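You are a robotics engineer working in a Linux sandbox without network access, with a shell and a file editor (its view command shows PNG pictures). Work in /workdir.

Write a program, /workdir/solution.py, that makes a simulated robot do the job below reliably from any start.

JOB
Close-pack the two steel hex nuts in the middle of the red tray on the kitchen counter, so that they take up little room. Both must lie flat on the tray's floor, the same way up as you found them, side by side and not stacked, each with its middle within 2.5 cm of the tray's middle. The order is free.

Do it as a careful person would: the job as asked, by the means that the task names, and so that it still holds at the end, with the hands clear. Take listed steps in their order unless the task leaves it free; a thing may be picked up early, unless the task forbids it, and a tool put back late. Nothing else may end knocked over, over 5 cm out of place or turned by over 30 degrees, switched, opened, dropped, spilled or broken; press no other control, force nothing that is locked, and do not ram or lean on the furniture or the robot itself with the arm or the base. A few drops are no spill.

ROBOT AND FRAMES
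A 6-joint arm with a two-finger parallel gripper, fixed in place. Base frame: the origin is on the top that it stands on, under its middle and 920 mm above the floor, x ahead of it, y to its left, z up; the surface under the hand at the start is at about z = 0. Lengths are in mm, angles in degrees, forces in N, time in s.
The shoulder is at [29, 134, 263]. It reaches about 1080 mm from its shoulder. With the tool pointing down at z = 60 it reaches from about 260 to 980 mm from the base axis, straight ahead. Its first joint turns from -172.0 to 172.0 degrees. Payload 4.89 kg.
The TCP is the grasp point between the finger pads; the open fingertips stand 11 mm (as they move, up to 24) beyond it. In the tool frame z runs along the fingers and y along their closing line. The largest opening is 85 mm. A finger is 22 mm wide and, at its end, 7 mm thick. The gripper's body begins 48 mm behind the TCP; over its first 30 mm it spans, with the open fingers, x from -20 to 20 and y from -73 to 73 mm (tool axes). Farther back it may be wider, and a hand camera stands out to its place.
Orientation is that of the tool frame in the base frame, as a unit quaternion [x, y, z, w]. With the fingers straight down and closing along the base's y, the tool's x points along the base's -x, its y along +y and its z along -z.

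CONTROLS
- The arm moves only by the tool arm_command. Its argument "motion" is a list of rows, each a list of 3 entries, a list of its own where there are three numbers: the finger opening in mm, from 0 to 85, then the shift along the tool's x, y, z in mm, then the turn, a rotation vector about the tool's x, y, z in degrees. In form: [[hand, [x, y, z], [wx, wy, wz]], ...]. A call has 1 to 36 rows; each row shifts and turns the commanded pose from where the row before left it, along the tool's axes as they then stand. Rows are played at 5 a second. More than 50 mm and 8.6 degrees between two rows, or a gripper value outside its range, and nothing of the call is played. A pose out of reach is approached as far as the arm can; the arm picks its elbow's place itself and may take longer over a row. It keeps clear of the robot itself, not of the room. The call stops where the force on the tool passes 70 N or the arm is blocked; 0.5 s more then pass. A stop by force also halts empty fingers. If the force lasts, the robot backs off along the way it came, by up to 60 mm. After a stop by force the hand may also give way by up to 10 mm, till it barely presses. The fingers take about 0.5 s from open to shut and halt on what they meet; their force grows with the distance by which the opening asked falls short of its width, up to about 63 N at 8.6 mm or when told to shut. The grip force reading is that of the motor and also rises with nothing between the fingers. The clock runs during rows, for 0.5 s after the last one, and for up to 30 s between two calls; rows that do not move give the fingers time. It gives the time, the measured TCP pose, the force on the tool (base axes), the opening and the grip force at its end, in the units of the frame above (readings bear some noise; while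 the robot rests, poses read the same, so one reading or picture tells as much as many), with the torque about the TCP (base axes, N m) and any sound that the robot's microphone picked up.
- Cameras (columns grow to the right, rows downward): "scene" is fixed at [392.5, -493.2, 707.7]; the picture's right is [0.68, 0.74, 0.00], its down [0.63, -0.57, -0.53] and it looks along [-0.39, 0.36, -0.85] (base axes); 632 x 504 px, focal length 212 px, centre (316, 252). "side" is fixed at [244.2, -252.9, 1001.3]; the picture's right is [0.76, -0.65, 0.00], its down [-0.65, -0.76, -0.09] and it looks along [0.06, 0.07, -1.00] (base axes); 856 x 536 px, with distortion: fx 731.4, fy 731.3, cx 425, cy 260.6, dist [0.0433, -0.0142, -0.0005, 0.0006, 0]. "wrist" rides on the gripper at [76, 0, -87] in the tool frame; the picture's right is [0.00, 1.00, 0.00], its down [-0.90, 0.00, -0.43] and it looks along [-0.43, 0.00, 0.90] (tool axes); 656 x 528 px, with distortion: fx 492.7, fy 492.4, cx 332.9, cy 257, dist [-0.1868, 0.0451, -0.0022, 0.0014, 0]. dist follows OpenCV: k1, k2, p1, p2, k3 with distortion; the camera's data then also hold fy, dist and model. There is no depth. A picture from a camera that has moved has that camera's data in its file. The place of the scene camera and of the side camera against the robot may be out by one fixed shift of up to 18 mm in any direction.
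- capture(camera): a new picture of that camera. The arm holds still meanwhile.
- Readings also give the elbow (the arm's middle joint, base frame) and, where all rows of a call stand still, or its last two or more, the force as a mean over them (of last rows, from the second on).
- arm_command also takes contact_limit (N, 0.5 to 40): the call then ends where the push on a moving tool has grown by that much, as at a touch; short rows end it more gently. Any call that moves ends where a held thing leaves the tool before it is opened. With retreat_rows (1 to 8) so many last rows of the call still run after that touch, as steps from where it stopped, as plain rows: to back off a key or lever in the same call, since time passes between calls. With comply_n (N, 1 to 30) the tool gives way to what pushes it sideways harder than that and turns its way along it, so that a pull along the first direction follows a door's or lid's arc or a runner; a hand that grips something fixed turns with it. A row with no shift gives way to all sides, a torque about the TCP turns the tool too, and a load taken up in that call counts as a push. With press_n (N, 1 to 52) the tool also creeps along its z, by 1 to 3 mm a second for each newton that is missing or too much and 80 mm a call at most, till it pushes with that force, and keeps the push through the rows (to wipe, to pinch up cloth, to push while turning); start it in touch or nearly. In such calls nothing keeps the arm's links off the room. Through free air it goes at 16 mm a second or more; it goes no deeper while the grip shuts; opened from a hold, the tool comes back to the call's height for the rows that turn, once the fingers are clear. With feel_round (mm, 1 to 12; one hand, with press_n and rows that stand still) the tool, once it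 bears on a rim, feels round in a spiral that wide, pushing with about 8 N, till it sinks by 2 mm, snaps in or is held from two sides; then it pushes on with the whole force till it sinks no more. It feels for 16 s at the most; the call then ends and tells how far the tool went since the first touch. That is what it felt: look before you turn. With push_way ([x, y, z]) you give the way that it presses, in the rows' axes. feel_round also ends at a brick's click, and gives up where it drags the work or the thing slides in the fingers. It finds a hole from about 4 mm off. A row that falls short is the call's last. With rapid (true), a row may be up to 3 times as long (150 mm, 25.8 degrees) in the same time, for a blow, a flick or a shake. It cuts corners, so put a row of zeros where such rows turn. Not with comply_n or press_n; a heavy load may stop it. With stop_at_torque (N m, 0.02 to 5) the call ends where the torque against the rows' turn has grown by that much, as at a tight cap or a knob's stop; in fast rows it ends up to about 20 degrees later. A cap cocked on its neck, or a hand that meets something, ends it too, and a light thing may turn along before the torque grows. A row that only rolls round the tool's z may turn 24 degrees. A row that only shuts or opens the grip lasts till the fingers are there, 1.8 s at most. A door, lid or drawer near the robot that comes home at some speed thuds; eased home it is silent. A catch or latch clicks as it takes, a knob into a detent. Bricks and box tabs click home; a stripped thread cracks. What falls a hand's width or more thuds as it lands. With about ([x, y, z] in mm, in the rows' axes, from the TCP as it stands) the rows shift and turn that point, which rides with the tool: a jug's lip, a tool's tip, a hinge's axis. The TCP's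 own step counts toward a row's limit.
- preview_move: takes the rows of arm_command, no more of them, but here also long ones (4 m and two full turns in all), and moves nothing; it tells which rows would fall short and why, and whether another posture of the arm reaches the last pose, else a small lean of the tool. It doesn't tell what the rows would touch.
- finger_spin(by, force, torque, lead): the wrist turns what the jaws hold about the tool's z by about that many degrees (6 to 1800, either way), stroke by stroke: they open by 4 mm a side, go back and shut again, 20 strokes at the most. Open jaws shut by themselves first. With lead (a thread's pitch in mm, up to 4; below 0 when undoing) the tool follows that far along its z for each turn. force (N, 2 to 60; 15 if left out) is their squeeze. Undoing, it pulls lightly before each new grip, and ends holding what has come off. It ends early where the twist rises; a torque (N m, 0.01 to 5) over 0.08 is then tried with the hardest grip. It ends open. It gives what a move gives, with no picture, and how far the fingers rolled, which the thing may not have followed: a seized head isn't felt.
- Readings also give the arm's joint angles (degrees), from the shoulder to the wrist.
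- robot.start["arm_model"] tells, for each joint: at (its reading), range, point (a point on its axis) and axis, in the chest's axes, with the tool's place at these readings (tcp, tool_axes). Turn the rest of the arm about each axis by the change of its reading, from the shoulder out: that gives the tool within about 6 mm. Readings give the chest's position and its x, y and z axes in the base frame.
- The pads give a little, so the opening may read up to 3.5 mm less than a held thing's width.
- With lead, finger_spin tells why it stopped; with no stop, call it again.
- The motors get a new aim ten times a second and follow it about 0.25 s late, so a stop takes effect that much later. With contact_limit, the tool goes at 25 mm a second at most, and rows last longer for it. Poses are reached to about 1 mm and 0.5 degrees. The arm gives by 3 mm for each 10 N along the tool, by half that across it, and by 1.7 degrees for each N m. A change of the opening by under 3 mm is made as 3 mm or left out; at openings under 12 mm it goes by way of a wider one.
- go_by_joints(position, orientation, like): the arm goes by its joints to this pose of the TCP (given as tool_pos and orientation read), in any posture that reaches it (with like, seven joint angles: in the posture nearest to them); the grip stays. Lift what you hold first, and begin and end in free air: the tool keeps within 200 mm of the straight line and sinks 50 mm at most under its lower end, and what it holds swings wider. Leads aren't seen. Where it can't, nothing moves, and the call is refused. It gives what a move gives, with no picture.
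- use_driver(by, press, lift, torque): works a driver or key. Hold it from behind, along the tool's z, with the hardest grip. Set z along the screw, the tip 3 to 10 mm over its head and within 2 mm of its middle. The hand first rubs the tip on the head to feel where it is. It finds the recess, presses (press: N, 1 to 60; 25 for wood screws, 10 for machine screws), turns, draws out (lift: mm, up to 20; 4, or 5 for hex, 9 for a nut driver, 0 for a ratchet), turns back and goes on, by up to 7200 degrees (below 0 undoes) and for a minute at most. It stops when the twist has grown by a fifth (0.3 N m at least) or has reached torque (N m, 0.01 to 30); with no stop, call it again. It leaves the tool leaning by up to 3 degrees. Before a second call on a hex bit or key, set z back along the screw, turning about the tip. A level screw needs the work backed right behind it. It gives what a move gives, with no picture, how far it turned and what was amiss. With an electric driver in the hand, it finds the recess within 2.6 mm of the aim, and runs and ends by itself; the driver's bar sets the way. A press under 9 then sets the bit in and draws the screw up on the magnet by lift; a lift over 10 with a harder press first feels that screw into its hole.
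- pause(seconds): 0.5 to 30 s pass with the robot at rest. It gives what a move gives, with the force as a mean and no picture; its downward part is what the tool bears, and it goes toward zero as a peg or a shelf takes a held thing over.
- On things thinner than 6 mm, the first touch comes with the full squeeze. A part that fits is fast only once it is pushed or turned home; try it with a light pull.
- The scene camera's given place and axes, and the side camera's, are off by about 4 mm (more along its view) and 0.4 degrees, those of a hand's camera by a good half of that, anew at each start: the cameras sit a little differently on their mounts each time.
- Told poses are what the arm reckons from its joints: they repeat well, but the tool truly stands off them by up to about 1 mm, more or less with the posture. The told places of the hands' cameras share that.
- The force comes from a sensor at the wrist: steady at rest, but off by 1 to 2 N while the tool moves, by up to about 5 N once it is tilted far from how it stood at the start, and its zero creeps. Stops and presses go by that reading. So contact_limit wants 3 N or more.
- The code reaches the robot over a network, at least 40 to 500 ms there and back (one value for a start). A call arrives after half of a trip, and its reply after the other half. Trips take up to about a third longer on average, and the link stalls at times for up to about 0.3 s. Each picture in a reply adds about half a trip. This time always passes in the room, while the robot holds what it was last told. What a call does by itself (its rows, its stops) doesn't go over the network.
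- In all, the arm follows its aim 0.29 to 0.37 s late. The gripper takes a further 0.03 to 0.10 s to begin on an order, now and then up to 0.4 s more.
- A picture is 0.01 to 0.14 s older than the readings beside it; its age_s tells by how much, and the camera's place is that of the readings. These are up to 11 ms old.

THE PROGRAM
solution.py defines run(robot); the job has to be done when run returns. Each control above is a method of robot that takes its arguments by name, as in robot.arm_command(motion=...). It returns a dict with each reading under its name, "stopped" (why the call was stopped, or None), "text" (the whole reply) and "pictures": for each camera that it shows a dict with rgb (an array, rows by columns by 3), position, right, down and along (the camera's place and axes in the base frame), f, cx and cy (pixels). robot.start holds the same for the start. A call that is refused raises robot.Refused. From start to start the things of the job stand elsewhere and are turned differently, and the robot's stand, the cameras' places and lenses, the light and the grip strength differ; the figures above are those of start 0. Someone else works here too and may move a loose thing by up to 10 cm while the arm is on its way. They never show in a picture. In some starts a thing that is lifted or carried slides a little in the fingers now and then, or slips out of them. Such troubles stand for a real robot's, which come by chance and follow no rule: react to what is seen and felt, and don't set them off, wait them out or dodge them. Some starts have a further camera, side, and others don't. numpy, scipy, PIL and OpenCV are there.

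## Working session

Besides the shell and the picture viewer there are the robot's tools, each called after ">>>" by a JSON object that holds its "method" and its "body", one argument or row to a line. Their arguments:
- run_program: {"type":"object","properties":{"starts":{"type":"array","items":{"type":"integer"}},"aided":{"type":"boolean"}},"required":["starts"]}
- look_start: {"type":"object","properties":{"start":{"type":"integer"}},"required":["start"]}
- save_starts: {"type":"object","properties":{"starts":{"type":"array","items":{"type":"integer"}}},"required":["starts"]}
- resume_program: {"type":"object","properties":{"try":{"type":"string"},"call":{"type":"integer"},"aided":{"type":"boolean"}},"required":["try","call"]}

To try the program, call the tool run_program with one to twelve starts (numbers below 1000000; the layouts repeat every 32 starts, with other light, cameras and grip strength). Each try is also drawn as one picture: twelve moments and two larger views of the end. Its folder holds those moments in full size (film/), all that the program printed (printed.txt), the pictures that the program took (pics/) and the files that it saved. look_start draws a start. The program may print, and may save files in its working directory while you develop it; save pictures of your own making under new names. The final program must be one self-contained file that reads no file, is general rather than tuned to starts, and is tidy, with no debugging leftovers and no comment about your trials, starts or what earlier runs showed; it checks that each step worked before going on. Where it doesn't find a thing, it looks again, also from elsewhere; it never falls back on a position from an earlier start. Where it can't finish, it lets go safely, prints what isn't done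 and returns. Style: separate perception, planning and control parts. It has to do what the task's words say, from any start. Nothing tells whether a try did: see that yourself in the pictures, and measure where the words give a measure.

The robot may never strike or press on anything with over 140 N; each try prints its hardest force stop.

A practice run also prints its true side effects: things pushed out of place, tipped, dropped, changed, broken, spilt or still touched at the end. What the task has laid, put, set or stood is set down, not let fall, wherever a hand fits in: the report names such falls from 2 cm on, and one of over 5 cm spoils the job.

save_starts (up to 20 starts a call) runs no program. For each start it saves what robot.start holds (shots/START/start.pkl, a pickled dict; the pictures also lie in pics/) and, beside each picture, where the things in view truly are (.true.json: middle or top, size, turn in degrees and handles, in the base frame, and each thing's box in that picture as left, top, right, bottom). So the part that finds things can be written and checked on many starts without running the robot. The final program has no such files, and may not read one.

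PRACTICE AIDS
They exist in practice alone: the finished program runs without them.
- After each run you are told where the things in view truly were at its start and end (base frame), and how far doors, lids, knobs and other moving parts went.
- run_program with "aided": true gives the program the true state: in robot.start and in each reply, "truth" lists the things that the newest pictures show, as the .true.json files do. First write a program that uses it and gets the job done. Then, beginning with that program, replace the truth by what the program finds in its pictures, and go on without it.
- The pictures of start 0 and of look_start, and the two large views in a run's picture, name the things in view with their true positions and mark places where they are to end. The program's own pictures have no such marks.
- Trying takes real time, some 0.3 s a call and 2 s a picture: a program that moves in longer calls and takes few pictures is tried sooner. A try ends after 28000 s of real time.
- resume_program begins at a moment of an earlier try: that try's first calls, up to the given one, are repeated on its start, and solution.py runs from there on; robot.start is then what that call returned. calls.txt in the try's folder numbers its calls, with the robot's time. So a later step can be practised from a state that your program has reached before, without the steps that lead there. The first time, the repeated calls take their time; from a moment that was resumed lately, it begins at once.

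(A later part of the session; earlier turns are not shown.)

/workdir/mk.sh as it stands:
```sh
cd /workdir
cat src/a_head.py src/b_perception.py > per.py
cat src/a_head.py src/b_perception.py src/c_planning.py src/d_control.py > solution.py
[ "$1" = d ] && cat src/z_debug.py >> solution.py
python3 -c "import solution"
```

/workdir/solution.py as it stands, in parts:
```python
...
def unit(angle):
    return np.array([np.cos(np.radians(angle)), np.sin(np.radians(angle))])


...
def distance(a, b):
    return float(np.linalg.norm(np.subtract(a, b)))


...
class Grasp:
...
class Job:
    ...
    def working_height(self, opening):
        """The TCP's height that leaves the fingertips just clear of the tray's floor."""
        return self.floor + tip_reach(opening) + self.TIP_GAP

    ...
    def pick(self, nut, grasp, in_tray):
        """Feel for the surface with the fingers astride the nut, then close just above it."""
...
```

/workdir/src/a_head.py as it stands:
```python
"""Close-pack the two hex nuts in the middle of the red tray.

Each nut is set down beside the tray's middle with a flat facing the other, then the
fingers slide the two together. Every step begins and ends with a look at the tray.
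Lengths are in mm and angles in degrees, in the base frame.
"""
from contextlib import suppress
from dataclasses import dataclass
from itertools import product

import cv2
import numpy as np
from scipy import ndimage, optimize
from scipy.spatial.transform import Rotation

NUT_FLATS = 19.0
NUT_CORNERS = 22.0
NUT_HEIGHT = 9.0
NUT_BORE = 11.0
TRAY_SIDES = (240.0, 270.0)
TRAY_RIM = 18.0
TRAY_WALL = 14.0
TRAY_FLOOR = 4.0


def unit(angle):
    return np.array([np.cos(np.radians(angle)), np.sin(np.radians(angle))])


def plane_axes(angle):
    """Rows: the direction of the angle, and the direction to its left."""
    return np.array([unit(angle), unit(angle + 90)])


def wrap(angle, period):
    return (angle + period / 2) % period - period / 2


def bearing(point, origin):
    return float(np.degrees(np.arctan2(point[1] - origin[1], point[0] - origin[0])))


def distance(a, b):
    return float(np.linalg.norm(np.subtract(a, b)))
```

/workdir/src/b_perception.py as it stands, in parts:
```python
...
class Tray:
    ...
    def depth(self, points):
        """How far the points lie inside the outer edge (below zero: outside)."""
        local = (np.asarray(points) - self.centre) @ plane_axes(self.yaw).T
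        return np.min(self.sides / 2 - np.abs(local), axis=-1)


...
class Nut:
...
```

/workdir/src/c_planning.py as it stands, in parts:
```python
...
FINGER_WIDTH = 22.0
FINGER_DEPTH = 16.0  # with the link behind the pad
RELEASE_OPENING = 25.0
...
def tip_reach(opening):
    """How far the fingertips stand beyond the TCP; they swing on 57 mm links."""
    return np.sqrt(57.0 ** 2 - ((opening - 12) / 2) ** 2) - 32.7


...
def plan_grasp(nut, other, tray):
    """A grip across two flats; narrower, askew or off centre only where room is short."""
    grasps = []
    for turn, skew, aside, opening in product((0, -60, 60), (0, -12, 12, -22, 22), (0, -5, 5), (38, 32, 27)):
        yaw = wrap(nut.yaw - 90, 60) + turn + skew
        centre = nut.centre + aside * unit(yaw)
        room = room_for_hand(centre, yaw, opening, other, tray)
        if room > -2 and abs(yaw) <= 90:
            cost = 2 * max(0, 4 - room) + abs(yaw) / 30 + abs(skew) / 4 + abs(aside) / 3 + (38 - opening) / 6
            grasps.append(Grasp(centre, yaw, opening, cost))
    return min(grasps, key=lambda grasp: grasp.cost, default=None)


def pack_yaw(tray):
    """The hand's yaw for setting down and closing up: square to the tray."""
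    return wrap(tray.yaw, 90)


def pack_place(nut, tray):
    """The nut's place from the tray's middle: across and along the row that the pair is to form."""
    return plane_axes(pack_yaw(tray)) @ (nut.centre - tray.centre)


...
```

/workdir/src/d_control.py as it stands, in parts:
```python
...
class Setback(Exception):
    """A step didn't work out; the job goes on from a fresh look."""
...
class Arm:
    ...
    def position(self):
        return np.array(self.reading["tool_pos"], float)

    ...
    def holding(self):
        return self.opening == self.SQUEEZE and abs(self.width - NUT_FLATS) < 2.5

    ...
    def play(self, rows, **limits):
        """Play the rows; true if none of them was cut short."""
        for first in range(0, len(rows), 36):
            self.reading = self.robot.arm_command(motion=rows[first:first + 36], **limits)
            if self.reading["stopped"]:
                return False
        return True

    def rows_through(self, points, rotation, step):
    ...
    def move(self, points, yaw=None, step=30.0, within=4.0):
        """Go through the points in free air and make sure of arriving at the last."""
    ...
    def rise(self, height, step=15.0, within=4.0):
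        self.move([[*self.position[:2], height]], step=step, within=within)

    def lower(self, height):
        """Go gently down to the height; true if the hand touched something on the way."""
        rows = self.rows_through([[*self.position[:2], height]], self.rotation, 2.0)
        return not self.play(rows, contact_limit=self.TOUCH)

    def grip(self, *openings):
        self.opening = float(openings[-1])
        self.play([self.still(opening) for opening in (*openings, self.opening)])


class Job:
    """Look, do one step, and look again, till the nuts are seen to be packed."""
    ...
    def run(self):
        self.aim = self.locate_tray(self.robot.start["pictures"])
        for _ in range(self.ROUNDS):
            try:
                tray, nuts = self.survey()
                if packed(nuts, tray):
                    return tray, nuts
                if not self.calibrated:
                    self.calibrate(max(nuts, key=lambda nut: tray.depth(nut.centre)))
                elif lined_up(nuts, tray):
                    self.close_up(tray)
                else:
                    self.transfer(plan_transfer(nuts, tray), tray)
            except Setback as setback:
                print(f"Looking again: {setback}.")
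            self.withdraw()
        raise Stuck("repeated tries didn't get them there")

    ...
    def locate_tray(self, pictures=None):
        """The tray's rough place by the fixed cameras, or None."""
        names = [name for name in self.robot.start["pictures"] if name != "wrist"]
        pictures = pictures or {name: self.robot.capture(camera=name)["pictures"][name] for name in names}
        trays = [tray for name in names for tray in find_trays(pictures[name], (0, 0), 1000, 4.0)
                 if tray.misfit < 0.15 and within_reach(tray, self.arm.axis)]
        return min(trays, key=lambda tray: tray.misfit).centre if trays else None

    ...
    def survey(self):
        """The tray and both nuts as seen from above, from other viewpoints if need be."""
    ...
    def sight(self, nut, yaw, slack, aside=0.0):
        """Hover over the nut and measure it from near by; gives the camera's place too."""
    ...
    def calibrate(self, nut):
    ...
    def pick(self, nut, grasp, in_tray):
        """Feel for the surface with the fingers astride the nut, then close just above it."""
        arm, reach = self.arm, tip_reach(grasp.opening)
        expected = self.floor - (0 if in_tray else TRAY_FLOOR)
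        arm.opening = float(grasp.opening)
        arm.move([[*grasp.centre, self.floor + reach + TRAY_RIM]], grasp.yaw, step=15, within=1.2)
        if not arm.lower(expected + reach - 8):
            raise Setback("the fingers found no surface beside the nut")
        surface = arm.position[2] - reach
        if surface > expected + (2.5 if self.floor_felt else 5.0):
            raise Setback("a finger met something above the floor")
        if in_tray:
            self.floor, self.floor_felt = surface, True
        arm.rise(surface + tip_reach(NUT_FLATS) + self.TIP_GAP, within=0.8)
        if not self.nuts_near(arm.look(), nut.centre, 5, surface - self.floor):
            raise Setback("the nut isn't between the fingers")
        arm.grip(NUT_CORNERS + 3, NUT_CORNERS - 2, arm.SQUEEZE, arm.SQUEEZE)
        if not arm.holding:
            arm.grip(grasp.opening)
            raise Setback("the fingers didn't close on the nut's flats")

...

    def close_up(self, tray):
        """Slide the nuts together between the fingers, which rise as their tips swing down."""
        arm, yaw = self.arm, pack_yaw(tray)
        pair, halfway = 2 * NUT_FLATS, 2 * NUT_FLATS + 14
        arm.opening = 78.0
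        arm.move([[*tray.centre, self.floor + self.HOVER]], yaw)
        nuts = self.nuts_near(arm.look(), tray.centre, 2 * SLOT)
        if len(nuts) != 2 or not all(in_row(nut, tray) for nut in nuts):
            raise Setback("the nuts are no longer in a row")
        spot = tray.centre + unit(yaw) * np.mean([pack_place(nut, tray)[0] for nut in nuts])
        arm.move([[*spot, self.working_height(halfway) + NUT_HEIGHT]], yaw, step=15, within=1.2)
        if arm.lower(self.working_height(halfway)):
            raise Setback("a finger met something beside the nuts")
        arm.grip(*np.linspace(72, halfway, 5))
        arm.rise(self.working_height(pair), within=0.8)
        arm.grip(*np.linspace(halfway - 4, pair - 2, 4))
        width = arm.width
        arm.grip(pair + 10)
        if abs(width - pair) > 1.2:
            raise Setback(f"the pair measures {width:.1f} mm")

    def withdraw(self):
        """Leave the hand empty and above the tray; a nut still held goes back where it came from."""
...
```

View /workdir/m.png

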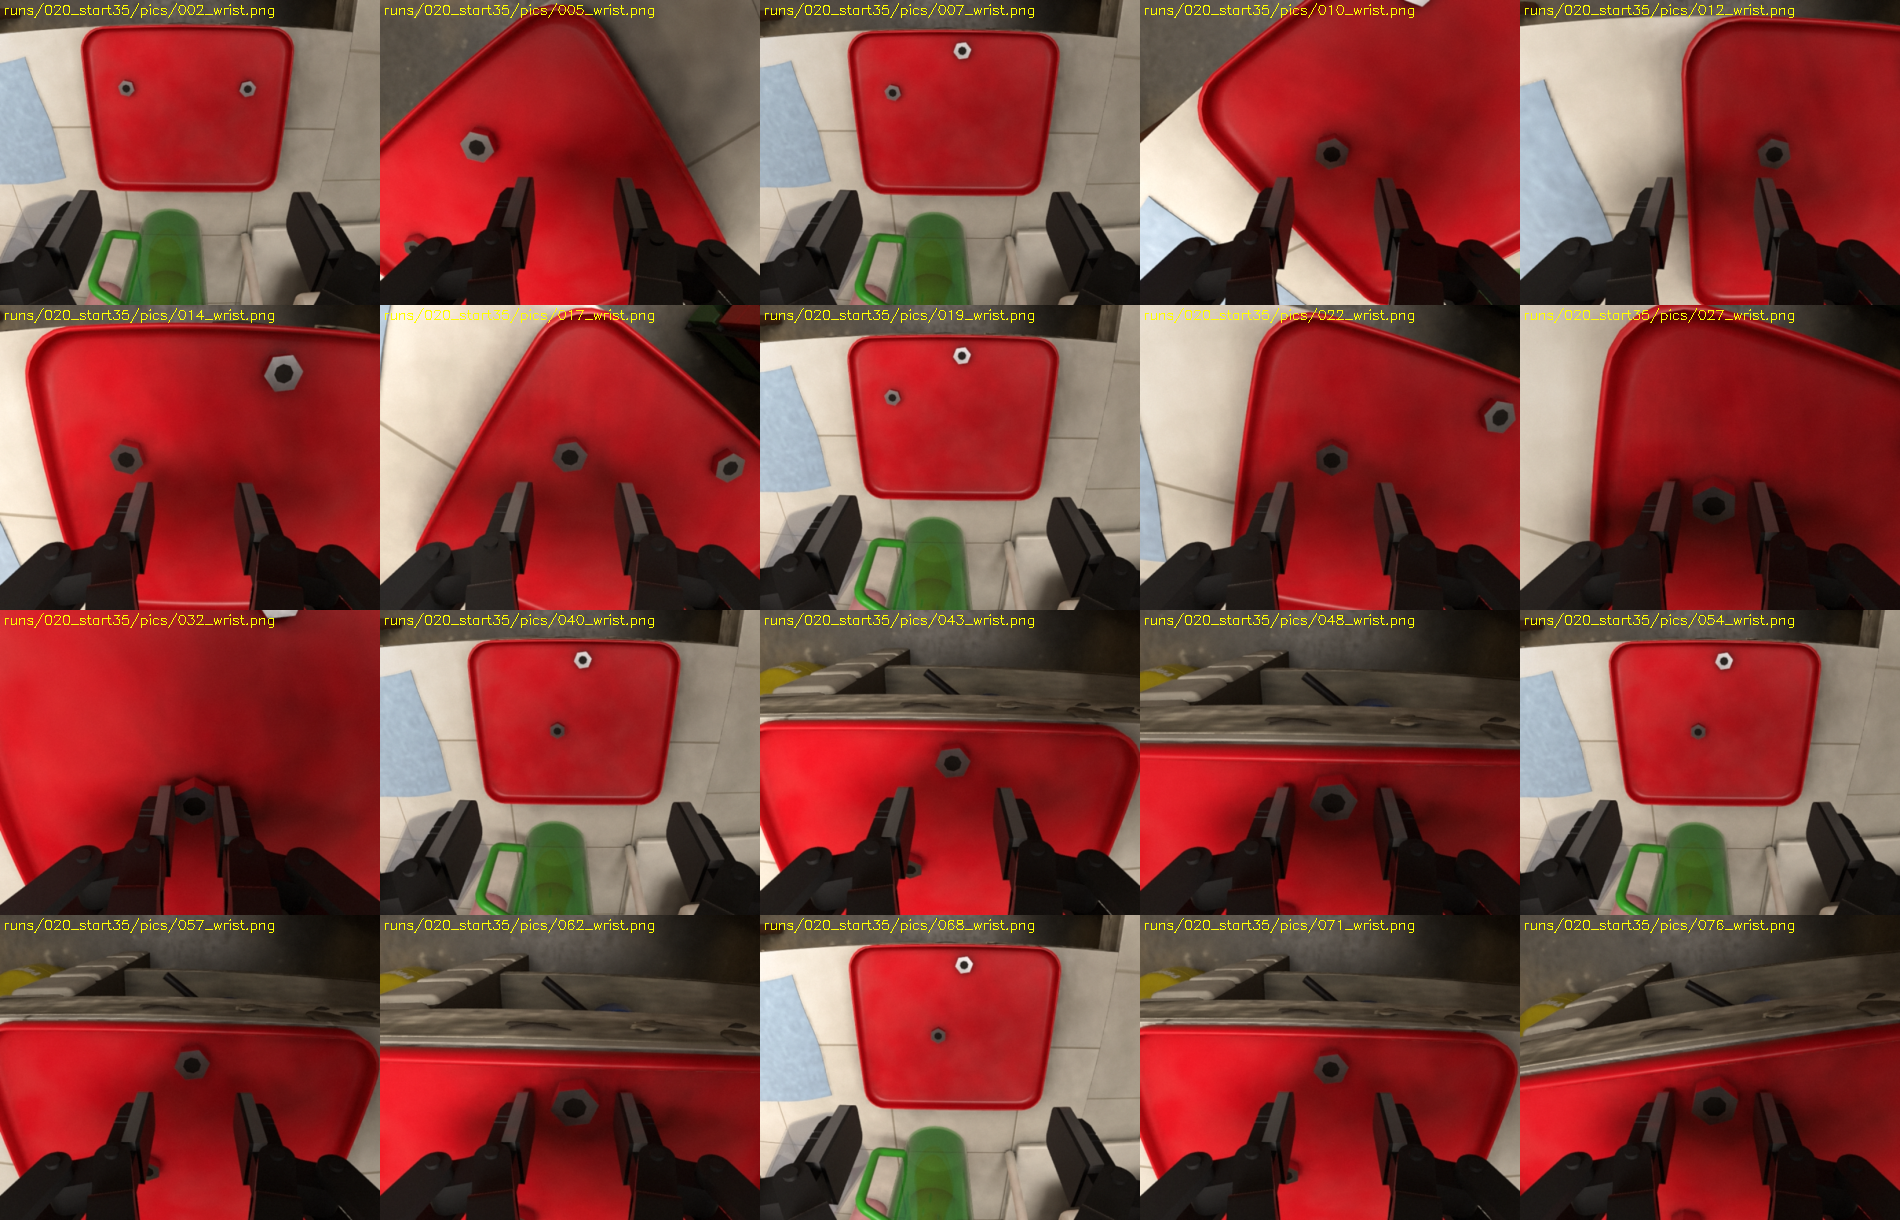

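```bash
cd /workdir && cat src/a_head.py src/b_perception.py src/c_planning.py src/d_control.py > solution.py && cat >> solution.py <<'E'


def run(robot):
    job = Job(robot); arm = job.arm
    job.aim = job.locate_tray(robot.start["pictures"])
    tray, nuts = job.survey()
    job.calibrate(nuts[0]); job.withdraw()
    tray, nuts = job.survey()
    print(tray)
    cx, cy = 530.0, -340.0
    arm.opening = 30.0
    r = tip_reach(30)
    for d in (34, 28, 26, 24, 22, 20, 18, 16):
        arm.move([[cx - 120 + d, cy, r + 28]], 0, within=0.8)
        arm.lower(r - 4); print("xwall centre depth", d, "edge", d - 11, "tip z", round(arm.position[2] - r, 1), arm.position, arm.reading["force"])
        arm.rise(r + 28)
    for d in (48, 42, 40, 38, 36, 34, 32, 30, 28):
        arm.move([[cx + 30, cy + 135 - d, r + 28]], 0, within=0.8)
        arm.lower(r - 4); print("ywall centre depth", d, "inner face", d - 15, "tip z", round(arm.position[2] - r, 1), arm.position, arm.reading["force"])
        arm.rise(r + 28)
    for d in (48, 44, 40, 36, 32, 28):
        arm.move([[cx - 120 + d - 4 - 7, cy + 135 - d, r + 28]], 0, within=0.8)
        arm.lower(r - 4); print("corner depth", d, "outer corner", d - 22, "tip z", round(arm.position[2] - r, 1), arm.position, arm.reading["force"])
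        arm.rise(r + 28)
E
```

```text
(no output)
```

>>> {"method": "run_program", "body": {
  "starts": [39]
}}

```text
start 39: the program ran to its end; ended at 181 s after 91 calls; force stops 0; side effects: none; picture: runs/023_start39/film.png
truly, at the start (base frame, mm): axle nut middle [490.0, -260.0, 8.0], turned 15.0 degrees; glass tray top [530.0, -340.0, 4.0], turned 90.0 degrees; axle nut middle [490.0, -420.0, 8.0], turned 45.0 degrees; cleaning cloth middle [552.0, -627.0, 1.0], its own corners [[464.0, -723.0, 3.0], [659.0, -695.0, 1.0], [638.0, -538.0, 1.0], [444.0, -566.0, 1.0]], 100% lying open; glass tray middle [530.0, -340.0, 9.0], turned 90.0 degrees
truly, at the end (base frame, mm): axle nut middle [490.0, -259.0, 8.0], turned 15.0 degrees; glass tray top [530.0, -339.0, 4.0], turned 90.0 degrees; axle nut middle [490.0, -419.0, 8.0], turned 45.0 degrees; glass tray middle [530.0, -339.0, 9.0], turned 90.0 degrees; juice jug middle [738.0, -391.0, 95.0], turned 60.0 degrees; cleaning cloth middle [552.0, -627.0, 1.0], its own corners [[464.0, -723.0, 3.0], [659.0, -695.0, 1.0], [638.0, -538.0, 1.0], [444.0, -566.0, 1.0]], 100% lying open
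Tray(centre=array([ 528.5, -340. ]), yaw=np.float64(90.0), sides=array([271., 242.]), misfit=0.008333333333333304)
xwall centre depth 34 edge 23 tip z 3.9 [ 444.4 -339.9   27.5] [0.4, 0.4, 1.2]
xwall centre depth 28 edge 17 tip z 3.9 [ 437.7 -340.2   27.5] [-0.1, 0.4, 1.3]
xwall centre depth 26 edge 15 tip z 4.0 [ 436.1 -339.9   27.6] [0.2, 0.3, 0.6]
xwall centre depth 24 edge 13 tip z 4.0 [ 434.  -340.7   27.6] [0.1, 0.7, 0.8]
xwall centre depth 22 edge 11 tip z 3.9 [ 432.5 -340.    27.5] [0.1, 0.4, 1.6]
xwall centre depth 20 edge 9 tip z 3.9 [ 430.4 -340.7   27.5] [0.2, -0.1, 0.1]
xwall centre depth 18 edge 7 tip z 3.9 [ 427.9 -340.1   27.5] [1.0, 0.4, 0.8]
xwall centre depth 16 edge 5 tip z 4.0 [ 426.5 -340.4   27.6] [0.5, -0.2, 0.9]
ywall centre depth 48 inner face 33 tip z 3.7 [ 559.5 -253.4   27.3] [0.1, 0.4, 1.2]
ywall centre depth 42 inner face 27 tip z 3.9 [ 560.3 -247.2   27.5] [0.1, 0.0, 0.8]
ywall centre depth 40 inner face 25 tip z 3.9 [ 560.2 -245.1   27.5] [-0.1, -0.1, 0.6]
ywall centre depth 38 inner face 23 tip z 4.1 [ 560.  -243.1   27.7] [0.6, 0.0, 0.5]
ywall centre depth 36 inner face 21 tip z 4.0 [ 560.2 -241.    27.6] [0.4, 0.4, 0.5]
ywall centre depth 34 inner face 19 tip z 3.9 [ 560.3 -238.9   27.5] [0.3, -0.1, 0.3]
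ywall centre depth 32 inner face 17 tip z 4.0 [ 560.4 -237.7   27.6] [0.3, -0.1, -0.1]
ywall centre depth 30 inner face 15 tip z 4.0 [ 560.  -235.8   27.6] [0.2, 0.0, 0.7]
ywall centre depth 28 inner face 13 tip z 11.8 [ 559.9 -233.3   35.4] [0.6, -0.2, 0.9]
corner depth 48 outer corner 26 tip z 3.9 [ 446.5 -253.4   27.5] [0.0, -0.3, 0.2]
corner depth 44 outer corner 22 tip z 3.8 [ 443.3 -248.5   27.4] [0.4, -0.1, 0.7]
corner depth 40 outer corner 18 tip z 3.9 [ 438.7 -244.5   27.5] [0.6, -0.5, 0.3]
corner depth 36 outer corner 14 tip z 4.0 [ 435.2 -241.3   27.6] [0.7, 0.0, 1.1]
corner depth 32 outer corner 10 tip z 4.0 [ 431.1 -237.3   27.6] [0.5, 0.0, 1.2]
corner depth 28 outer corner 6 tip z 11.9 [ 427.4 -233.1   35.5] [0.2, -0.2, 1.0]
```

```bash
cd /workdir && cp -r src src_v2 && python3 - <<'E'
import re
def sub(f, a, b):
    s = open(f).read()
    assert s.count(a) == 1, (f, a, s.count(a))
    open(f, 'w').write(s.replace(a, b))
sub('src/a_head.py', "TRAY_WALL = 14.0\n", "TRAY_WALL = 6.0\nTRAY_ROUNDING = 20.0\n")
sub('src/b_perception.py', """        return np.min(self.sides / 2 - np.abs(local), axis=-1)
""", """        excess = np.abs(local) - (self.sides / 2 - TRAY_ROUNDING)
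        return TRAY_ROUNDING - np.linalg.norm(np.maximum(excess, 0), axis=-1) - np.minimum(excess.max(axis=-1), 0)
""")
sub('src/c_planning.py', "FINGER_DEPTH = 16.0  # with the link behind the pad", "FINGER_DEPTH = 12.0  # up to the height of the tray's rim")
sub('src/c_planning.py', '''    """A grip across two flats; narrower, askew or off centre only where room is short."""
    grasps = []
    for turn, skew, aside, opening in product((0, -60, 60), (0, -12, 12, -22, 22), (0, -5, 5), (38, 32, 27)):
''', '''    """A grip across two flats; narrower, askew or off centre only where room is short. None if nothing fits."""
    grasps = []
    for turn, skew, aside, opening in product((0, -60, 60), range(-30, 31, 10), (0, -5, 5), (38, 32, 27)):
''')
sub('src/c_planning.py', "        if room > -2 and abs(yaw) <= 90:", "        if room > 0 and abs(yaw) <= 100:")
sub('src/c_planning.py', '''def pack_yaw(tray):''', '''def hemmed_in(nuts, tray):
    """A nut in the tray that the fingers can't get round, or None."""
    return next((nut for nut, other in (nuts, nuts[::-1])
                 if tray.depth(nut.centre) > 0 and plan_grasp(nut, other, tray) is None), None)


def plan_drag(nut, tray):
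    """Where to press on a hemmed-in nut, clear of the walls, and where to slide it from there."""
    inward = -np.sign(pack_place(nut, tray)) @ plane_axes(pack_yaw(tray))
    return nut.centre + 5 * inward, nut.centre + 30 * inward


def pack_yaw(tray):''')
sub('src/d_control.py', "abs(self.width - NUT_FLATS) < 2.5", "NUT_FLATS - 2.5 < self.width < NUT_CORNERS + 1")
sub('src/d_control.py', "the fingers didn't close on the nut's flats", "the fingers didn't get hold of the nut")
sub('src/d_control.py', """                    self.close_up(tray)
                else:
""", """                    self.close_up(tray)
                elif nut := hemmed_in(nuts, tray):
                    self.drag_clear(nut, tray)
                else:
""")
sub('src/d_control.py', """    def close_up(self, tray):""", '''    def drag_clear(self, nut, tray):
        """Press lightly on the nut's top with shut fingers and slide it away from the walls."""
        arm, yaw, top = self.arm, pack_yaw(tray), self.floor + NUT_HEIGHT + tip_reach(0)
        start, end = plan_drag(self.sight(nut, yaw, 6)[0], tray)
        arm.grip(0)
        arm.move([[*start, top + TRAY_RIM]], yaw, step=15, within=1.2)
        if not arm.lower(top - 5) or arm.position[2] > top + 3:
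            raise Setback("the fingers didn't come down on the nut's top")
        arm.play(arm.rows_through([[*end, arm.position[2]]], arm.rotation, 3.0), press_n=arm.TOUCH)

    def close_up(self, tray):''')
E
sh mk.sh && cat > t4.py <<'E'
from solution import *
import numpy as np
tray=Tray(np.array([0.,0.]),90.,np.array([270.,240.]),0)
other=Nut(np.array([50.,50.]),0,1)
print('rows depth x, cols depth y; share of yaws with no grasp / mean |skew|')
ds=(14,17,20,23,26,29,32,36,42,60)
print('   ',*[f'{d:7d}' for d in ds])
for dx in ds:
    row=[]
    for dy in ds:
        gs=[(y,plan_grasp(Nut(np.array([-120.+dx,-135.+dy]),y,1),other,tray)) for y in range(-30,30,5)]
        sk=[abs(wrap(g.yaw-(y-90),60)) for y,g in gs if g]
        row.append(f'{12-len(sk):3d}/{np.mean(sk) if sk else 0:3.0f}')
    print(f'{dx:3d}',*row)
E
python3 t4.py
```

```text
rows depth x, cols depth y; share of yaws with no grasp / mean |skew|
         14      17      20      23      26      29      32      36      42      60
 14  12/  0  12/  0  12/  0  12/  0  12/  0  12/  0  12/  0  12/  0   6/ 15   6/ 15
 17  12/  0  12/  0  12/  0  12/  0  12/  0  12/  0  12/  0   0/ 12   0/ 12   0/ 12
 20  12/  0  12/  0  12/  0  12/  0  12/  0  12/  0  12/  0   0/ 12   0/  8   0/ 12
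 23  12/  0  12/  0  12/  0  12/  0  12/  0  12/  0   0/ 12   0/  8   0/  5   0/  5
 26  12/  0  12/  0  12/  0  12/  0  12/  0  12/  0   0/  6   0/  3   0/  2   0/  2
 29  12/  0  12/  0  12/  0  12/  0  12/  0   6/ 15   0/  4   0/  1   0/  0   0/  0
 32  12/  0  12/  0  12/  0   0/ 12   0/  6   0/  8   0/  8   0/  1   0/  0   0/  0
 36  12/  0   0/ 12   0/ 12   0/  7   0/  3   0/  0   0/  0   0/  0   0/  0   0/  0
 42   6/ 15   0/ 12   0/  8   0/  5   0/  1   0/  0   0/  0   0/  0   0/  0   0/  0
 60   6/ 15   0/ 12   0/  8   0/  5   0/  1   0/  0   0/  0   0/  0   0/  0   0/  0
```

```bash
cd /workdir && cat > src/z_stage.py <<'E'


# STAGE (practice only): put the nuts somewhere awkward, then run the real job
import os, re, random
_real_run = run
def _put(job, which, local, hand_yaw, skew=0.0, aside=0.0):
    """take nut `which` with the given skew and leave it at tray-local (x, y) with the hand at hand_yaw"""
    arm = job.arm
    tray, nuts = job.survey()
    nuts = sorted(nuts, key=lambda n: n.centre[1]) if which in (0, 1) else sorted(nuts, key=lambda n: -distance(n.centre, which))
    nut = nuts[which if which in (0, 1) else 0]
    yaw = wrap(nut.yaw - 90 + skew, 60)
    nut, _ = job.sight(nut, yaw, 8)
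    g = Grasp(nut.centre + aside * unit(yaw), yaw, 38, 0)
    job.pick(nut, g, True)
    h = job.working_height(19) + 22
    job.taken_from = [*g.centre, h], yaw
    arm.rise(h)
    target = tray.centre + np.array(local)
    arm.move([[*(target + aside * unit(hand_yaw)), h]], hand_yaw, step=15, within=0.8)
    arm.lower(job.working_height(19) - 12)
    print("  staged at", np.round(target - tray.centre, 1), "z", round(arm.position[2] - job.working_height(19), 1))
    arm.grip(25)
    job.withdraw()
    return target

def _shove(job, start, end, yaw):
    arm = job.arm
    arm.grip(0)
    z = job.working_height(0)
    arm.move([[*start, job.floor + 76]], yaw); arm.move([[*start, z]], yaw, step=10, within=1)
    arm.play(arm.rows_through([[*end, z]], arm.rotation, 2.0))
    job.withdraw()

def run(robot):
    job = Job(robot)
    job.aim = job.locate_tray(robot.start["pictures"])
    for _ in range(4):
        try:
            tray, nuts = job.survey()
            job.calibrate(max(nuts, key=lambda n: tray.depth(n.centre))); job.withdraw(); break
        except Setback: job.withdraw()
    rng = random.Random(repr(robot.start["tool_pos"]))
    kind = rng.choice(KINDS)
    sx, sy = rng.choice((-1, 1)), rng.choice((-1, 1))
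    print("SCENARIO", kind, sx, sy, os.getcwd())
    for _ in range(3):
      try:
        if kind == "xwall":
            _put(job, 0, (sx * (120 - rng.uniform(16.5, 22)), rng.uniform(-90, -10)), 0, rng.choice((0, 30)), -sx * 3)
        elif kind == "ywall":
            _put(job, 0, (rng.uniform(-80, 80), -(135 - rng.uniform(16.5, 22))), 90, rng.choice((0, 30)), 3)
        elif kind == "corner":
            dy = rng.uniform(17, 26)
            t = _put(job, 0 if sy < 0 else 1, (sx * (120 - rng.uniform(18, 25)), sy * (135 - 42)), 0, rng.choice((0, 30)), -sx * 3)
            _shove(job, t + [0, -sy * 25], t + [0, sy * (42 - dy - 17)], 0)
        elif kind == "touch":
            tray, nuts = job.survey()
            o = sorted(nuts, key=lambda n: n.centre[1])[1]
            a = rng.uniform(-80, 80)
            _put(job, 0, o.centre - tray.centre + unit(a) * 23, a, 0, 2)
        elif kind == "off":
            _put(job, 0 if sy < 0 else 1, (rng.uniform(-60, 20), sy * (135 + rng.uniform(16, 35))), 90, 0, 0)
        elif kind == "middle":
            _put(job, 0, (rng.uniform(-12, 12), rng.uniform(-12, 12)), rng.uniform(-30, 30))
        break
      except Setback as e:
        print("  staging:", e); job.withdraw()
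    tray, nuts = job.survey()
    print("STAGED", [(np.round(n.centre - tray.centre, 1).tolist(), round(n.yaw)) for n in nuts], "t", job.arm.reading["t"])
    open('trace.txt', 'a').write("=========== REAL\n")
    job2 = Job(robot); job2.arm.reading = job.arm.reading
    try:
        tray, nuts = job2.run(); print("DONE", [round(distance(n.centre, tray.centre)) for n in nuts])
    except Stuck as e:
        job2.withdraw(); print("NOT DONE", e)
E
cat > stage.sh <<'E'
sh mk.sh d; cat src/z_stage.py >> solution.py; echo "KINDS = $1" >> solution.py; python3 -c "import solution"
E
sh stage.sh '["xwall","ywall","corner","corner"]'
```

```text
(no output)
```

>>> {"method": "run_program", "body": {
  "starts": [1,2,3,4,5,7,8,10]
}}

```text
start 1: the program ran to its end; ended at 162 s after 103 calls; force stops 0; side effects: none; picture: runs/024_start1/film.png
truly, at the start (base frame, mm): axle nut middle [490.0, -260.0, 8.0], turned 15.0 degrees; glass tray top [530.0, -340.0, 4.0], turned 90.0 degrees; axle nut middle [490.0, -420.0, 8.0], turned 45.0 degrees; glass tray middle [530.0, -340.0, 9.0], turned 90.0 degrees; plastic bowl middle [855.0, -100.0, 159.0], turned 0.0 degrees; plate middle [885.0, -80.0, 359.0], turned 0.0 degrees; plate middle [885.0, -49.0, 359.0], turned 0.0 degrees; plate middle [885.0, -111.0, 359.0], turned 0.0 degrees; plate middle [885.0, -18.0, 359.0], turned 0.0 degrees; plate middle [885.0, -142.0, 359.0], turned 0.0 degrees; plate middle [885.0, 13.0, 359.0], turned 0.0 degrees; plate middle [885.0, -173.0, 359.0], turned 0.0 degrees; plastic bowl middle [855.0, 70.0, 164.0], turned 0.0 degrees; plate middle [885.0, 44.0, 359.0], turned 0.0 degrees
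truly, at the end (base frame, mm): axle nut middle [530.0, -349.0, 8.0], turned 90.0 degrees; glass tray top [530.0, -340.0, 4.0], turned 90.0 degrees; axle nut middle [530.0, -330.0, 8.0], turned 30.0 degrees; glass tray middle [530.0, -340.0, 9.0], turned 90.0 degrees; juice jug middle [738.0, -390.0, 95.0], turned 60.0 degrees; serving spoon middle [857.0, -358.0, 163.0], turned -113.0 degrees; cleaning cloth middle [552.0, -627.0, 1.0], its own corners [[464.0, -723.0, 3.0], [659.0, -695.0, 1.0], [638.0, -538.0, 1.0], [444.0, -565.0, 1.0]], 100% lying open; clear tub middle [750.0, -570.0, 63.0], turned 20.0 degrees; plate middle [885.0, -173.0, 359.0], turned 0.0 degrees
SCENARIO xwall -1 -1 /workdir/runs/024_start1
  staged at [-99.6 -24.1] z 0.2
STAGED [([-97.5, -24.2], 0), ([-39.1, 80.3], 15)] t 51.9
DONE [10, 9]

start 2: the program ran to its end; ended at 151 s after 98 calls; force stops 0; side effects: none; picture: runs/024_start2/film.png
truly, at the start (base frame, mm): axle nut middle [390.0, -260.0, 8.0], turned 15.0 degrees; glass tray top [430.0, -340.0, 4.0], turned 90.0 degrees; axle nut middle [390.0, -420.0, 8.0], turned 45.0 degrees; plate middle [785.0, -111.0, 359.0], turned 0.0 degrees; plate middle [785.0, -142.0, 359.0], turned 0.0 degrees; plastic bowl middle [755.0, -100.0, 159.0], turned 0.0 degrees; plate middle [785.0, -80.0, 359.0], turned 0.0 degrees; plate middle [785.0, -173.0, 359.0], turned 0.0 degrees; plate middle [785.0, -49.0, 359.0], turned 0.0 degrees; plate middle [785.0, -18.0, 359.0], turned 0.0 degrees; plate middle [785.0, 13.0, 359.0], turned 0.0 degrees; plate middle [785.0, 44.0, 359.0], turned 0.0 degrees; plastic bowl middle [755.0, 70.0, 164.0], turned 0.0 degrees; plate middle [785.0, 106.0, 359.0], turned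 0.0 degrees; serving spoon middle [757.0, -358.0, 163.0], turned -113.0 degrees; juice jug middle [638.0, -390.0, 95.0], turned 60.0 degrees
truly, at the end (base frame, mm): axle nut middle [428.0, -349.0, 8.0], turned 90.0 degrees; glass tray top [430.0, -340.0, 4.0], turned 90.0 degrees; axle nut middle [429.0, -330.0, 8.0], turned 30.0 degrees; glass tray middle [430.0, -340.0, 9.0], turned 90.0 degrees; juice jug middle [638.0, -390.0, 95.0], turned 60.0 degrees; serving spoon middle [757.0, -358.0, 163.0], turned -113.0 degrees; cleaning cloth middle [452.0, -627.0, 1.0], its own corners [[364.0, -723.0, 3.0], [559.0, -695.0, 1.0], [538.0, -538.0, 1.0], [344.0, -565.0, 1.0]], 100% lying open; clear tub middle [650.0, -570.0, 63.0], turned 20.0 degrees
SCENARIO xwall -1 1 /workdir/runs/024_start2
  staged at [-103.2  -41.4] z 0.1
STAGED [([-102.7, -42.0], 0), ([-38.9, 79.5], 15)] t 42.2
DONE [9, 11]

start 3: the program ran to its end; ended at 161 s after 99 calls; force stops 0; side effects: none; picture: runs/024_start3/film.png
truly, at the start (base frame, mm): axle nut middle [440.0, -260.0, 8.0], turned 15.0 degrees; glass tray top [480.0, -340.0, 4.0], turned 90.0 degrees; axle nut middle [440.0, -420.0, 8.0], turned 45.0 degrees; cleaning cloth middle [502.0, -627.0, 1.0], its own corners [[414.0, -723.0, 3.0], [609.0, -695.0, 1.0], [588.0, -538.0, 1.0], [394.0, -565.0, 1.0]], 100% lying open; glass tray middle [480.0, -340.0, 9.0], turned 90.0 degrees
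truly, at the end (base frame, mm): axle nut middle [478.0, -350.0, 8.0], turned 30.0 degrees; glass tray top [480.0, -340.0, 4.0], turned 90.0 degrees; axle nut middle [478.0, -331.0, 8.0], turned 30.0 degrees; glass tray middle [480.0, -340.0, 9.0], turned 90.0 degrees; juice jug middle [688.0, -390.0, 95.0], turned 60.0 degrees; serving spoon middle [807.0, -358.0, 163.0], turned -113.0 degrees; cleaning cloth middle [502.0, -627.0, 1.0], its own corners [[414.0, -723.0, 3.0], [609.0, -695.0, 1.0], [588.0, -538.0, 1.0], [394.0, -565.0, 1.0]], 100% lying open; clear tub middle [700.0, -570.0, 63.0], turned 20.0 degrees
SCENARIO corner -1 -1 /workdir/runs/024_start3
  staged at [-101.7  -93. ] z 0.1
STAGED [([-102.3, -113.9], 30), ([-61.0, 16.2], 6)] t 57.8
DONE [10, 9]

start 4: the program ran to its end; ended at 166 s after 107 calls; force stops 0; side effects: none; picture: runs/024_start4/film.png
truly, at the start (base frame, mm): axle nut middle [490.0, -260.0, 8.0], turned 15.0 degrees; glass tray top [530.0, -340.0, 4.0], turned 90.0 degrees; axle nut middle [490.0, -420.0, 8.0], turned 45.0 degrees; glass tray middle [530.0, -340.0, 9.0], turned 90.0 degrees; juice jug middle [738.0, -390.0, 95.0], turned 60.0 degrees; serving spoon middle [857.0, -358.0, 163.0], turned -113.0 degrees; clear tub middle [750.0, -570.0, 63.0], turned 20.0 degrees; cleaning cloth middle [552.0, -627.0, 1.0], its own corners [[464.0, -723.0, 3.0], [659.0, -695.0, 1.0], [638.0, -538.0, 1.0], [444.0, -565.0, 1.0]], 100% lying open; plastic bowl middle [855.0, -100.0, 159.0], turned 0.0 degrees; plate middle [885.0, -173.0, 359.0], turned 0.0 degrees; wooden paddle middle [901.0, -416.0, 141.0], turned 0.0 degrees; plate middle [885.0, -142.0, 359.0], turned 0.0 degrees; plate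 middle [885.0, -111.0, 359.0], turned 0.0 degrees
truly, at the end (base frame, mm): axle nut middle [529.0, -348.0, 8.0], turned 30.0 degrees; glass tray top [530.0, -340.0, 4.0], turned 90.0 degrees; axle nut middle [529.0, -329.0, 8.0], turned 30.0 degrees; glass tray middle [530.0, -340.0, 9.0], turned 90.0 degrees; juice jug middle [738.0, -390.0, 95.0], turned 60.0 degrees; serving spoon middle [857.0, -358.0, 163.0], turned -113.0 degrees; cleaning cloth middle [552.0, -627.0, 1.0], its own corners [[464.0, -723.0, 3.0], [659.0, -695.0, 1.0], [638.0, -538.0, 1.0], [444.0, -565.0, 1.0]], 100% lying open; clear tub middle [750.0, -570.0, 63.0], turned 20.0 degrees; plate middle [885.0, -173.0, 359.0], turned 0.0 degrees
SCENARIO corner 1 1 /workdir/runs/024_start4
  staging: the nut isn't between the fingers
  staged at [96.9 93. ] z 3.8
STAGED [([-39.4, -79.8], -15), ([97.0, 120.7], -30)] t 64.5
DONE [8, 11]

start 5: the program ran to its end; ended at 164 s after 103 calls; force stops 0; side effects: none; picture: runs/024_start5/film.png
truly, at the start (base frame, mm): axle nut middle [390.0, -260.0, 8.0], turned 15.0 degrees; glass tray top [430.0, -340.0, 4.0], turned 90.0 degrees; axle nut middle [390.0, -420.0, 8.0], turned 45.0 degrees; cleaning cloth middle [452.0, -627.0, 1.0], its own corners [[364.0, -723.0, 3.0], [559.0, -695.0, 1.0], [538.0, -538.0, 1.0], [344.0, -565.0, 1.0]], 100% lying open; glass tray middle [430.0, -340.0, 9.0], turned 90.0 degrees
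truly, at the end (base frame, mm): axle nut middle [428.0, -350.0, 8.0], turned 30.0 degrees; glass tray top [430.0, -340.0, 4.0], turned 90.0 degrees; axle nut middle [429.0, -331.0, 8.0], turned 30.0 degrees; glass tray middle [430.0, -340.0, 9.0], turned 90.0 degrees; juice jug middle [638.0, -390.0, 95.0], turned 60.0 degrees; cleaning cloth middle [452.0, -627.0, 1.0], its own corners [[364.0, -723.0, 3.0], [559.0, -695.0, 1.0], [538.0, -538.0, 1.0], [344.0, -565.0, 1.0]], 100% lying open; clear tub middle [650.0, -570.0, 63.0], turned 20.0 degrees
SCENARIO xwall -1 1 /workdir/runs/024_start5
  staged at [-99.5 -86.3] z 0.3
STAGED [([-99.7, -86.4], 0), ([-39.3, 79.7], 15)] t 41.7
Looking again: a nut is no longer where it was.
DONE [9, 10]

start 7: the program ran to its end; ended at 136 s after 90 calls; force stops 0; side effects: none; picture: runs/024_start7/film.png
truly, at the start (base frame, mm): axle nut middle [489.0, -260.0, 8.0], turned 15.0 degrees; glass tray top [529.0, -340.0, 4.0], turned 90.0 degrees; axle nut middle [489.0, -420.0, 8.0], turned 45.0 degrees; plastic bowl middle [854.0, 70.0, 164.0], turned 0.0 degrees; spice jar middle [386.0, 315.0, 365.0], turned 25.0 degrees; plastic bowl middle [854.0, 215.0, 154.0], turned 0.0 degrees; plate middle [884.0, 75.0, 359.0], turned 0.0 degrees; plate middle [884.0, 106.0, 359.0], turned 0.0 degrees; plate middle [884.0, 44.0, 359.0], turned 0.0 degrees; plate middle [884.0, 13.0, 359.0], turned 0.0 degrees; plate middle [884.0, -18.0, 359.0], turned 0.0 degrees; mug middle [332.0, 301.0, 146.0], turned -15.0 degrees; plastic bowl middle [854.0, -100.0, 159.0], turned 0.0 degrees; plate middle [884.0, -49.0, 359.0], turned 0.0 degrees; spice jar middle [312.0, 315.0, 365.0], turned 23.0 degrees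; plate middle [884.0, -80.0, 359.0], turned 0.0 degrees
truly, at the end (base frame, mm): axle nut middle [527.0, -350.0, 8.0], turned 30.0 degrees; glass tray top [529.0, -340.0, 4.0], turned 90.0 degrees; axle nut middle [527.0, -331.0, 8.0], turned 30.0 degrees; glass tray middle [529.0, -340.0, 9.0], turned 90.0 degrees; juice jug middle [737.0, -390.0, 95.0], turned 60.0 degrees; serving spoon middle [856.0, -358.0, 163.0], turned -113.0 degrees; cleaning cloth middle [551.0, -627.0, 1.0], its own corners [[463.0, -723.0, 3.0], [657.0, -695.0, 1.0], [637.0, -538.0, 1.0], [442.0, -565.0, 1.0]], 100% lying open; clear tub middle [749.0, -570.0, 63.0], turned 20.0 degrees
SCENARIO xwall 1 -1 /workdir/runs/024_start7
  staged at [101.4 -47.8] z -0.1
STAGED [([-92.2, 100.3], 11), ([100.4, -48.0], -30)] t 50.5
DONE [11, 9]

start 8: the program ran to its end; ended at 157 s after 95 calls; force stops 0; side effects: none; picture: runs/024_start8/film.png
truly, at the start (base frame, mm): axle nut middle [390.0, -260.0, 8.0], turned 15.0 degrees; glass tray top [430.0, -340.0, 4.0], turned 90.0 degrees; axle nut middle [390.0, -420.0, 8.0], turned 45.0 degrees; plastic bowl middle [755.0, -100.0, 159.0], turned 0.0 degrees; plate middle [785.0, -49.0, 359.0], turned 0.0 degrees; plate middle [785.0, -80.0, 359.0], turned 0.0 degrees; plate middle [785.0, -18.0, 359.0], turned 0.0 degrees; plastic bowl middle [755.0, 70.0, 164.0], turned 0.0 degrees; plate middle [785.0, -111.0, 359.0], turned 0.0 degrees; plate middle [785.0, 13.0, 359.0], turned 0.0 degrees; plate middle [785.0, -142.0, 359.0], turned 0.0 degrees; plate middle [785.0, 44.0, 359.0], turned 0.0 degrees; plate middle [785.0, -173.0, 359.0], turned 0.0 degrees; plate middle [785.0, 75.0, 359.0], turned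 0.0 degrees; plate middle [785.0, 106.0, 359.0], turned 0.0 degrees; plastic bowl middle [755.0, 215.0, 154.0], turned 0.0 degrees
truly, at the end (base frame, mm): axle nut middle [429.0, -349.0, 8.0], turned 30.0 degrees; glass tray top [430.0, -340.0, 4.0], turned 90.0 degrees; axle nut middle [428.0, -330.0, 8.0], turned 90.0 degrees; glass tray middle [430.0, -340.0, 9.0], turned 90.0 degrees; juice jug middle [638.0, -390.0, 95.0], turned 60.0 degrees; serving spoon middle [757.0, -358.0, 163.0], turned -113.0 degrees; cleaning cloth middle [452.0, -627.0, 1.0], its own corners [[364.0, -723.0, 3.0], [559.0, -695.0, 1.0], [538.0, -538.0, 1.0], [344.0, -565.0, 1.0]], 100% lying open; clear tub middle [650.0, -570.0, 63.0], turned 20.0 degrees; plate middle [785.0, -173.0, 359.0], turned 0.0 degrees
SCENARIO corner -1 1 /workdir/runs/024_start8
  staged at [-98.1  93. ] z -0.2
STAGED [([-39.1, -80.2], -15), ([-98.4, 121.8], -28)] t 53.1
DONE [9, 10]

start 10: the program ran to its end; ended at 168 s after 98 calls; force stops 0; side effects: none; picture: runs/024_start10/film.png
truly, at the start (base frame, mm): axle nut middle [390.0, -260.0, 8.0], turned 15.0 degrees; glass tray top [430.0, -340.0, 4.0], turned 90.0 degrees; axle nut middle [390.0, -420.0, 8.0], turned 45.0 degrees; plastic bowl middle [755.0, -100.0, 159.0], turned 0.0 degrees; plate middle [785.0, -80.0, 359.0], turned 0.0 degrees; plate middle [785.0, -111.0, 359.0], turned 0.0 degrees; plate middle [785.0, -49.0, 359.0], turned 0.0 degrees; plastic bowl middle [755.0, 70.0, 164.0], turned 0.0 degrees; plate middle [785.0, -142.0, 359.0], turned 0.0 degrees; plate middle [785.0, -18.0, 359.0], turned 0.0 degrees; plate middle [785.0, -173.0, 359.0], turned 0.0 degrees; plate middle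 [785.0, 13.0, 359.0], turned 0.0 degrees; plate middle [785.0, 44.0, 359.0], turned 0.0 degrees; plate middle [785.0, 75.0, 359.0], turned 0.0 degrees; plate middle [785.0, 106.0, 359.0], turned 0.0 degrees; juice jug middle [638.0, -390.0, 95.0], turned 60.0 degrees
truly, at the end (base frame, mm): axle nut middle [430.0, -349.0, 8.0], turned 30.0 degrees; glass tray top [430.0, -340.0, 4.0], turned 90.0 degrees; axle nut middle [430.0, -330.0, 8.0], turned 30.0 degrees; glass tray middle [430.0, -340.0, 9.0], turned 90.0 degrees; juice jug middle [638.0, -390.0, 95.0], turned 60.0 degrees; serving spoon middle [757.0, -358.0, 163.0], turned -113.0 degrees; cleaning cloth middle [452.0, -627.0, 1.0], its own corners [[364.0, -723.0, 3.0], [559.0, -695.0, 1.0], [538.0, -538.0, 1.0], [344.0, -565.0, 1.0]], 100% lying open; clear tub middle [650.0, -570.0, 63.0], turned 20.0 degrees
SCENARIO corner 1 1 /workdir/runs/024_start10
  staged at [100.7  93. ] z -0.1
STAGED [([-39.0, -80.1], -15), ([100.2, 120.5], 1)] t 56.7
DONE [9, 10]
```

```bash
cd /workdir && for s in 4 8; do echo "== $s"; sed -n '/REAL/,$p' runs/024_start$s/trace.txt | cut -c1-75 | sed -n 16,36p; done; sed -i 's/kind = rng.choice(KINDS)/kind = KINDS[int(re.findall(r"\\d+", os.getcwd())[-1]) % len(KINDS)]/' src/z_stage.py; grep -n "kind = " src/z_stage.py; sh stage.sh '["touch","off","middle","ywall"]'
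```

```text
== 4
78.8 n9 [476.4, -337.2, 290.4] F[0.0, -0.1, -0.1] w85.2 g0.1 j[-53.5, 7.8, 
  TRAY [ 529. -338.] 90.0 [270. 241.] m0.00;
  NUTS [ 489.5 -418.1] -15.0 s0.45; [ 626.  -217.5] -29.7 s0.27;
82.6 n11 [625.7, -216.7, 80.3] F[-0.1, 0.0, -0.1] w38.4 g0.2 j[-33.8, 33.3,
  NUTS [ 626.2 -218.8] 29.5 s0.42;
84.1 n2 [625.6, -216.8, 80.3] F[-0.3, -0.1, -0.2] w0.0 g37.8 j[-33.8, 33.3,
85.5 n3 [621.6, -224.6, 54.8] F[0.2, 0.1, 0.3] w0.0 g37.8 j[-34.6, 36.0, 0.
88.5 n12 [621.7, -224.3, 36.4] F[0.5, 0.0, 0.4] w0.0 g36.9 j[-34.6, 38.1, 0
91.7 n12 [597.0, -247.7, 36.6] F[1.3, 1.4, 4.4] w0.0 g36.5 j[-37.9, 36.9, 0
93.2 n4 [595.8, -247.8, 78.2] F[0.3, -0.2, -0.2] w0.0 g37.6 j[-38.0, 32.1, 
96.4 n12 [474.8, -337.4, 290.4] F[0.3, 0.1, -0.3] w85.2 g0.0 j[-53.7, 7.6, 
  TRAY [ 529. -338.] 90.0 [271. 241.] m0.00;
  NUTS [ 489.6 -418.2] -15.2 s0.46; [ 601.3 -240.7] 30.0 s0.33;
100.1 n9 [489.0, -419.0, 79.6] F[0.0, 0.3, 0.1] w38.4 g0.1 j[-57.2, 32.8, 0
  NUTS [ 490.3 -419.3] -15.2 s0.49;
101.8 n4 [490.1, -419.1, 45.0] F[-0.1, 0.0, 0.0] w38.4 g0.0 j[-57.2, 36.7, 
104.9 n14 [489.9, -418.9, 26.4] F[-0.3, -0.1, 0.6] w38.4 g0.1 j[-57.2, 38.9
106.1 n2 [490.1, -419.1, 29.3] F[-0.2, 0.0, -0.1] w38.7 g0.1 j[-57.2, 38.5,
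  NUTS [ 490.4 -419.7] -15.2 s0.51;
108.4 n5 [490.1, -419.2, 29.3] F[-0.1, -0.1, 0.1] w18.9 g26.9 j[-57.2, 38.5
109.8 n3 [490.1, -419.0, 42.6] F[-0.2, -0.3, -0.7] w18.9 g26.9 j[-57.2, 37.
== 8
68.6 n9 [372.0, -337.9, 289.3] F[-0.5, -0.2, -0.7] w84.8 g0.1 j[-64.2, -2.8
  TRAY [ 428. -339.] 0.0 [241. 270.] m0.00;
  NUTS [ 388.9 -419.2] -15.0 s0.34; [ 329.8 -217.8] -28.2 s0.24;
72.3 n10 [329.5, -217.3, 80.4] F[-0.3, -0.4, -0.4] w38.4 g0.2 j[-61.6, 8.8,
  NUTS [ 330.3 -218. ] -29.8 s0.28;
74.2 n2 [329.5, -217.4, 80.5] F[0.1, -0.5, -0.2] w0.0 g39.6 j[-61.6, 8.8, 0
75.6 n3 [335.3, -223.3, 55.1] F[0.3, -0.4, -0.3] w0.0 g39.5 j[-61.5, 15.5, 
78.7 n12 [335.1, -223.0, 36.5] F[-0.7, -0.3, 0.3] w0.0 g39.2 j[-61.5, 20.1,
81.9 n12 [360.4, -248.6, 34.1] F[-0.4, 0.1, -0.1] w0.0 g39.3 j[-59.9, 22.8,
83.7 n5 [360.0, -247.8, 79.9] F[0.0, -1.1, -0.8] w0.0 g39.3 j[-59.9, 13.3, 
86.3 n9 [374.4, -338.9, 290.5] F[0.1, -0.4, 0.0] w85.3 g0.0 j[-63.9, -2.2, 
  TRAY [ 428. -339.] 90.0 [271. 241.] m0.00;
  NUTS [ 341.4 -227.4] 28.9 s0.36; [ 389.1 -419.1] -15.0 s0.34;
89.9 n9 [389.6, -419.8, 80.0] F[-0.1, -0.2, -0.2] w38.4 g0.1 j[-66.3, 26.7,
  NUTS [ 389.1 -419.9] -15.0 s0.45;
91.8 n4 [389.1, -420.6, 45.1] F[-0.4, -0.5, 0.0] w38.4 g0.0 j[-66.5, 31.2, 
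94.9 n14 [389.1, -420.6, 26.2] F[-0.6, 0.5, 1.1] w38.4 g0.0 j[-66.5, 33.8, 
96.1 n2 [389.2, -420.5, 29.2] F[0.2, -0.1, -0.6] w38.4 g0.1 j[-66.5, 33.3, 
  NUTS [ 389.4 -419.7] -15.1 s0.49;
98.5 n5 [389.2, -420.5, 29.1] F[0.3, -0.2, -0.3] w19.1 g19.2 j[-66.5, 33.4,
99.8 n3 [389.2, -420.5, 42.3] F[-0.2, 0.1, -0.5] w18.9 g19.2 j[-66.5, 31.6,
44:    kind = KINDS[int(re.findall(r"\d+", os.getcwd())[-1]) % len(KINDS)]
```

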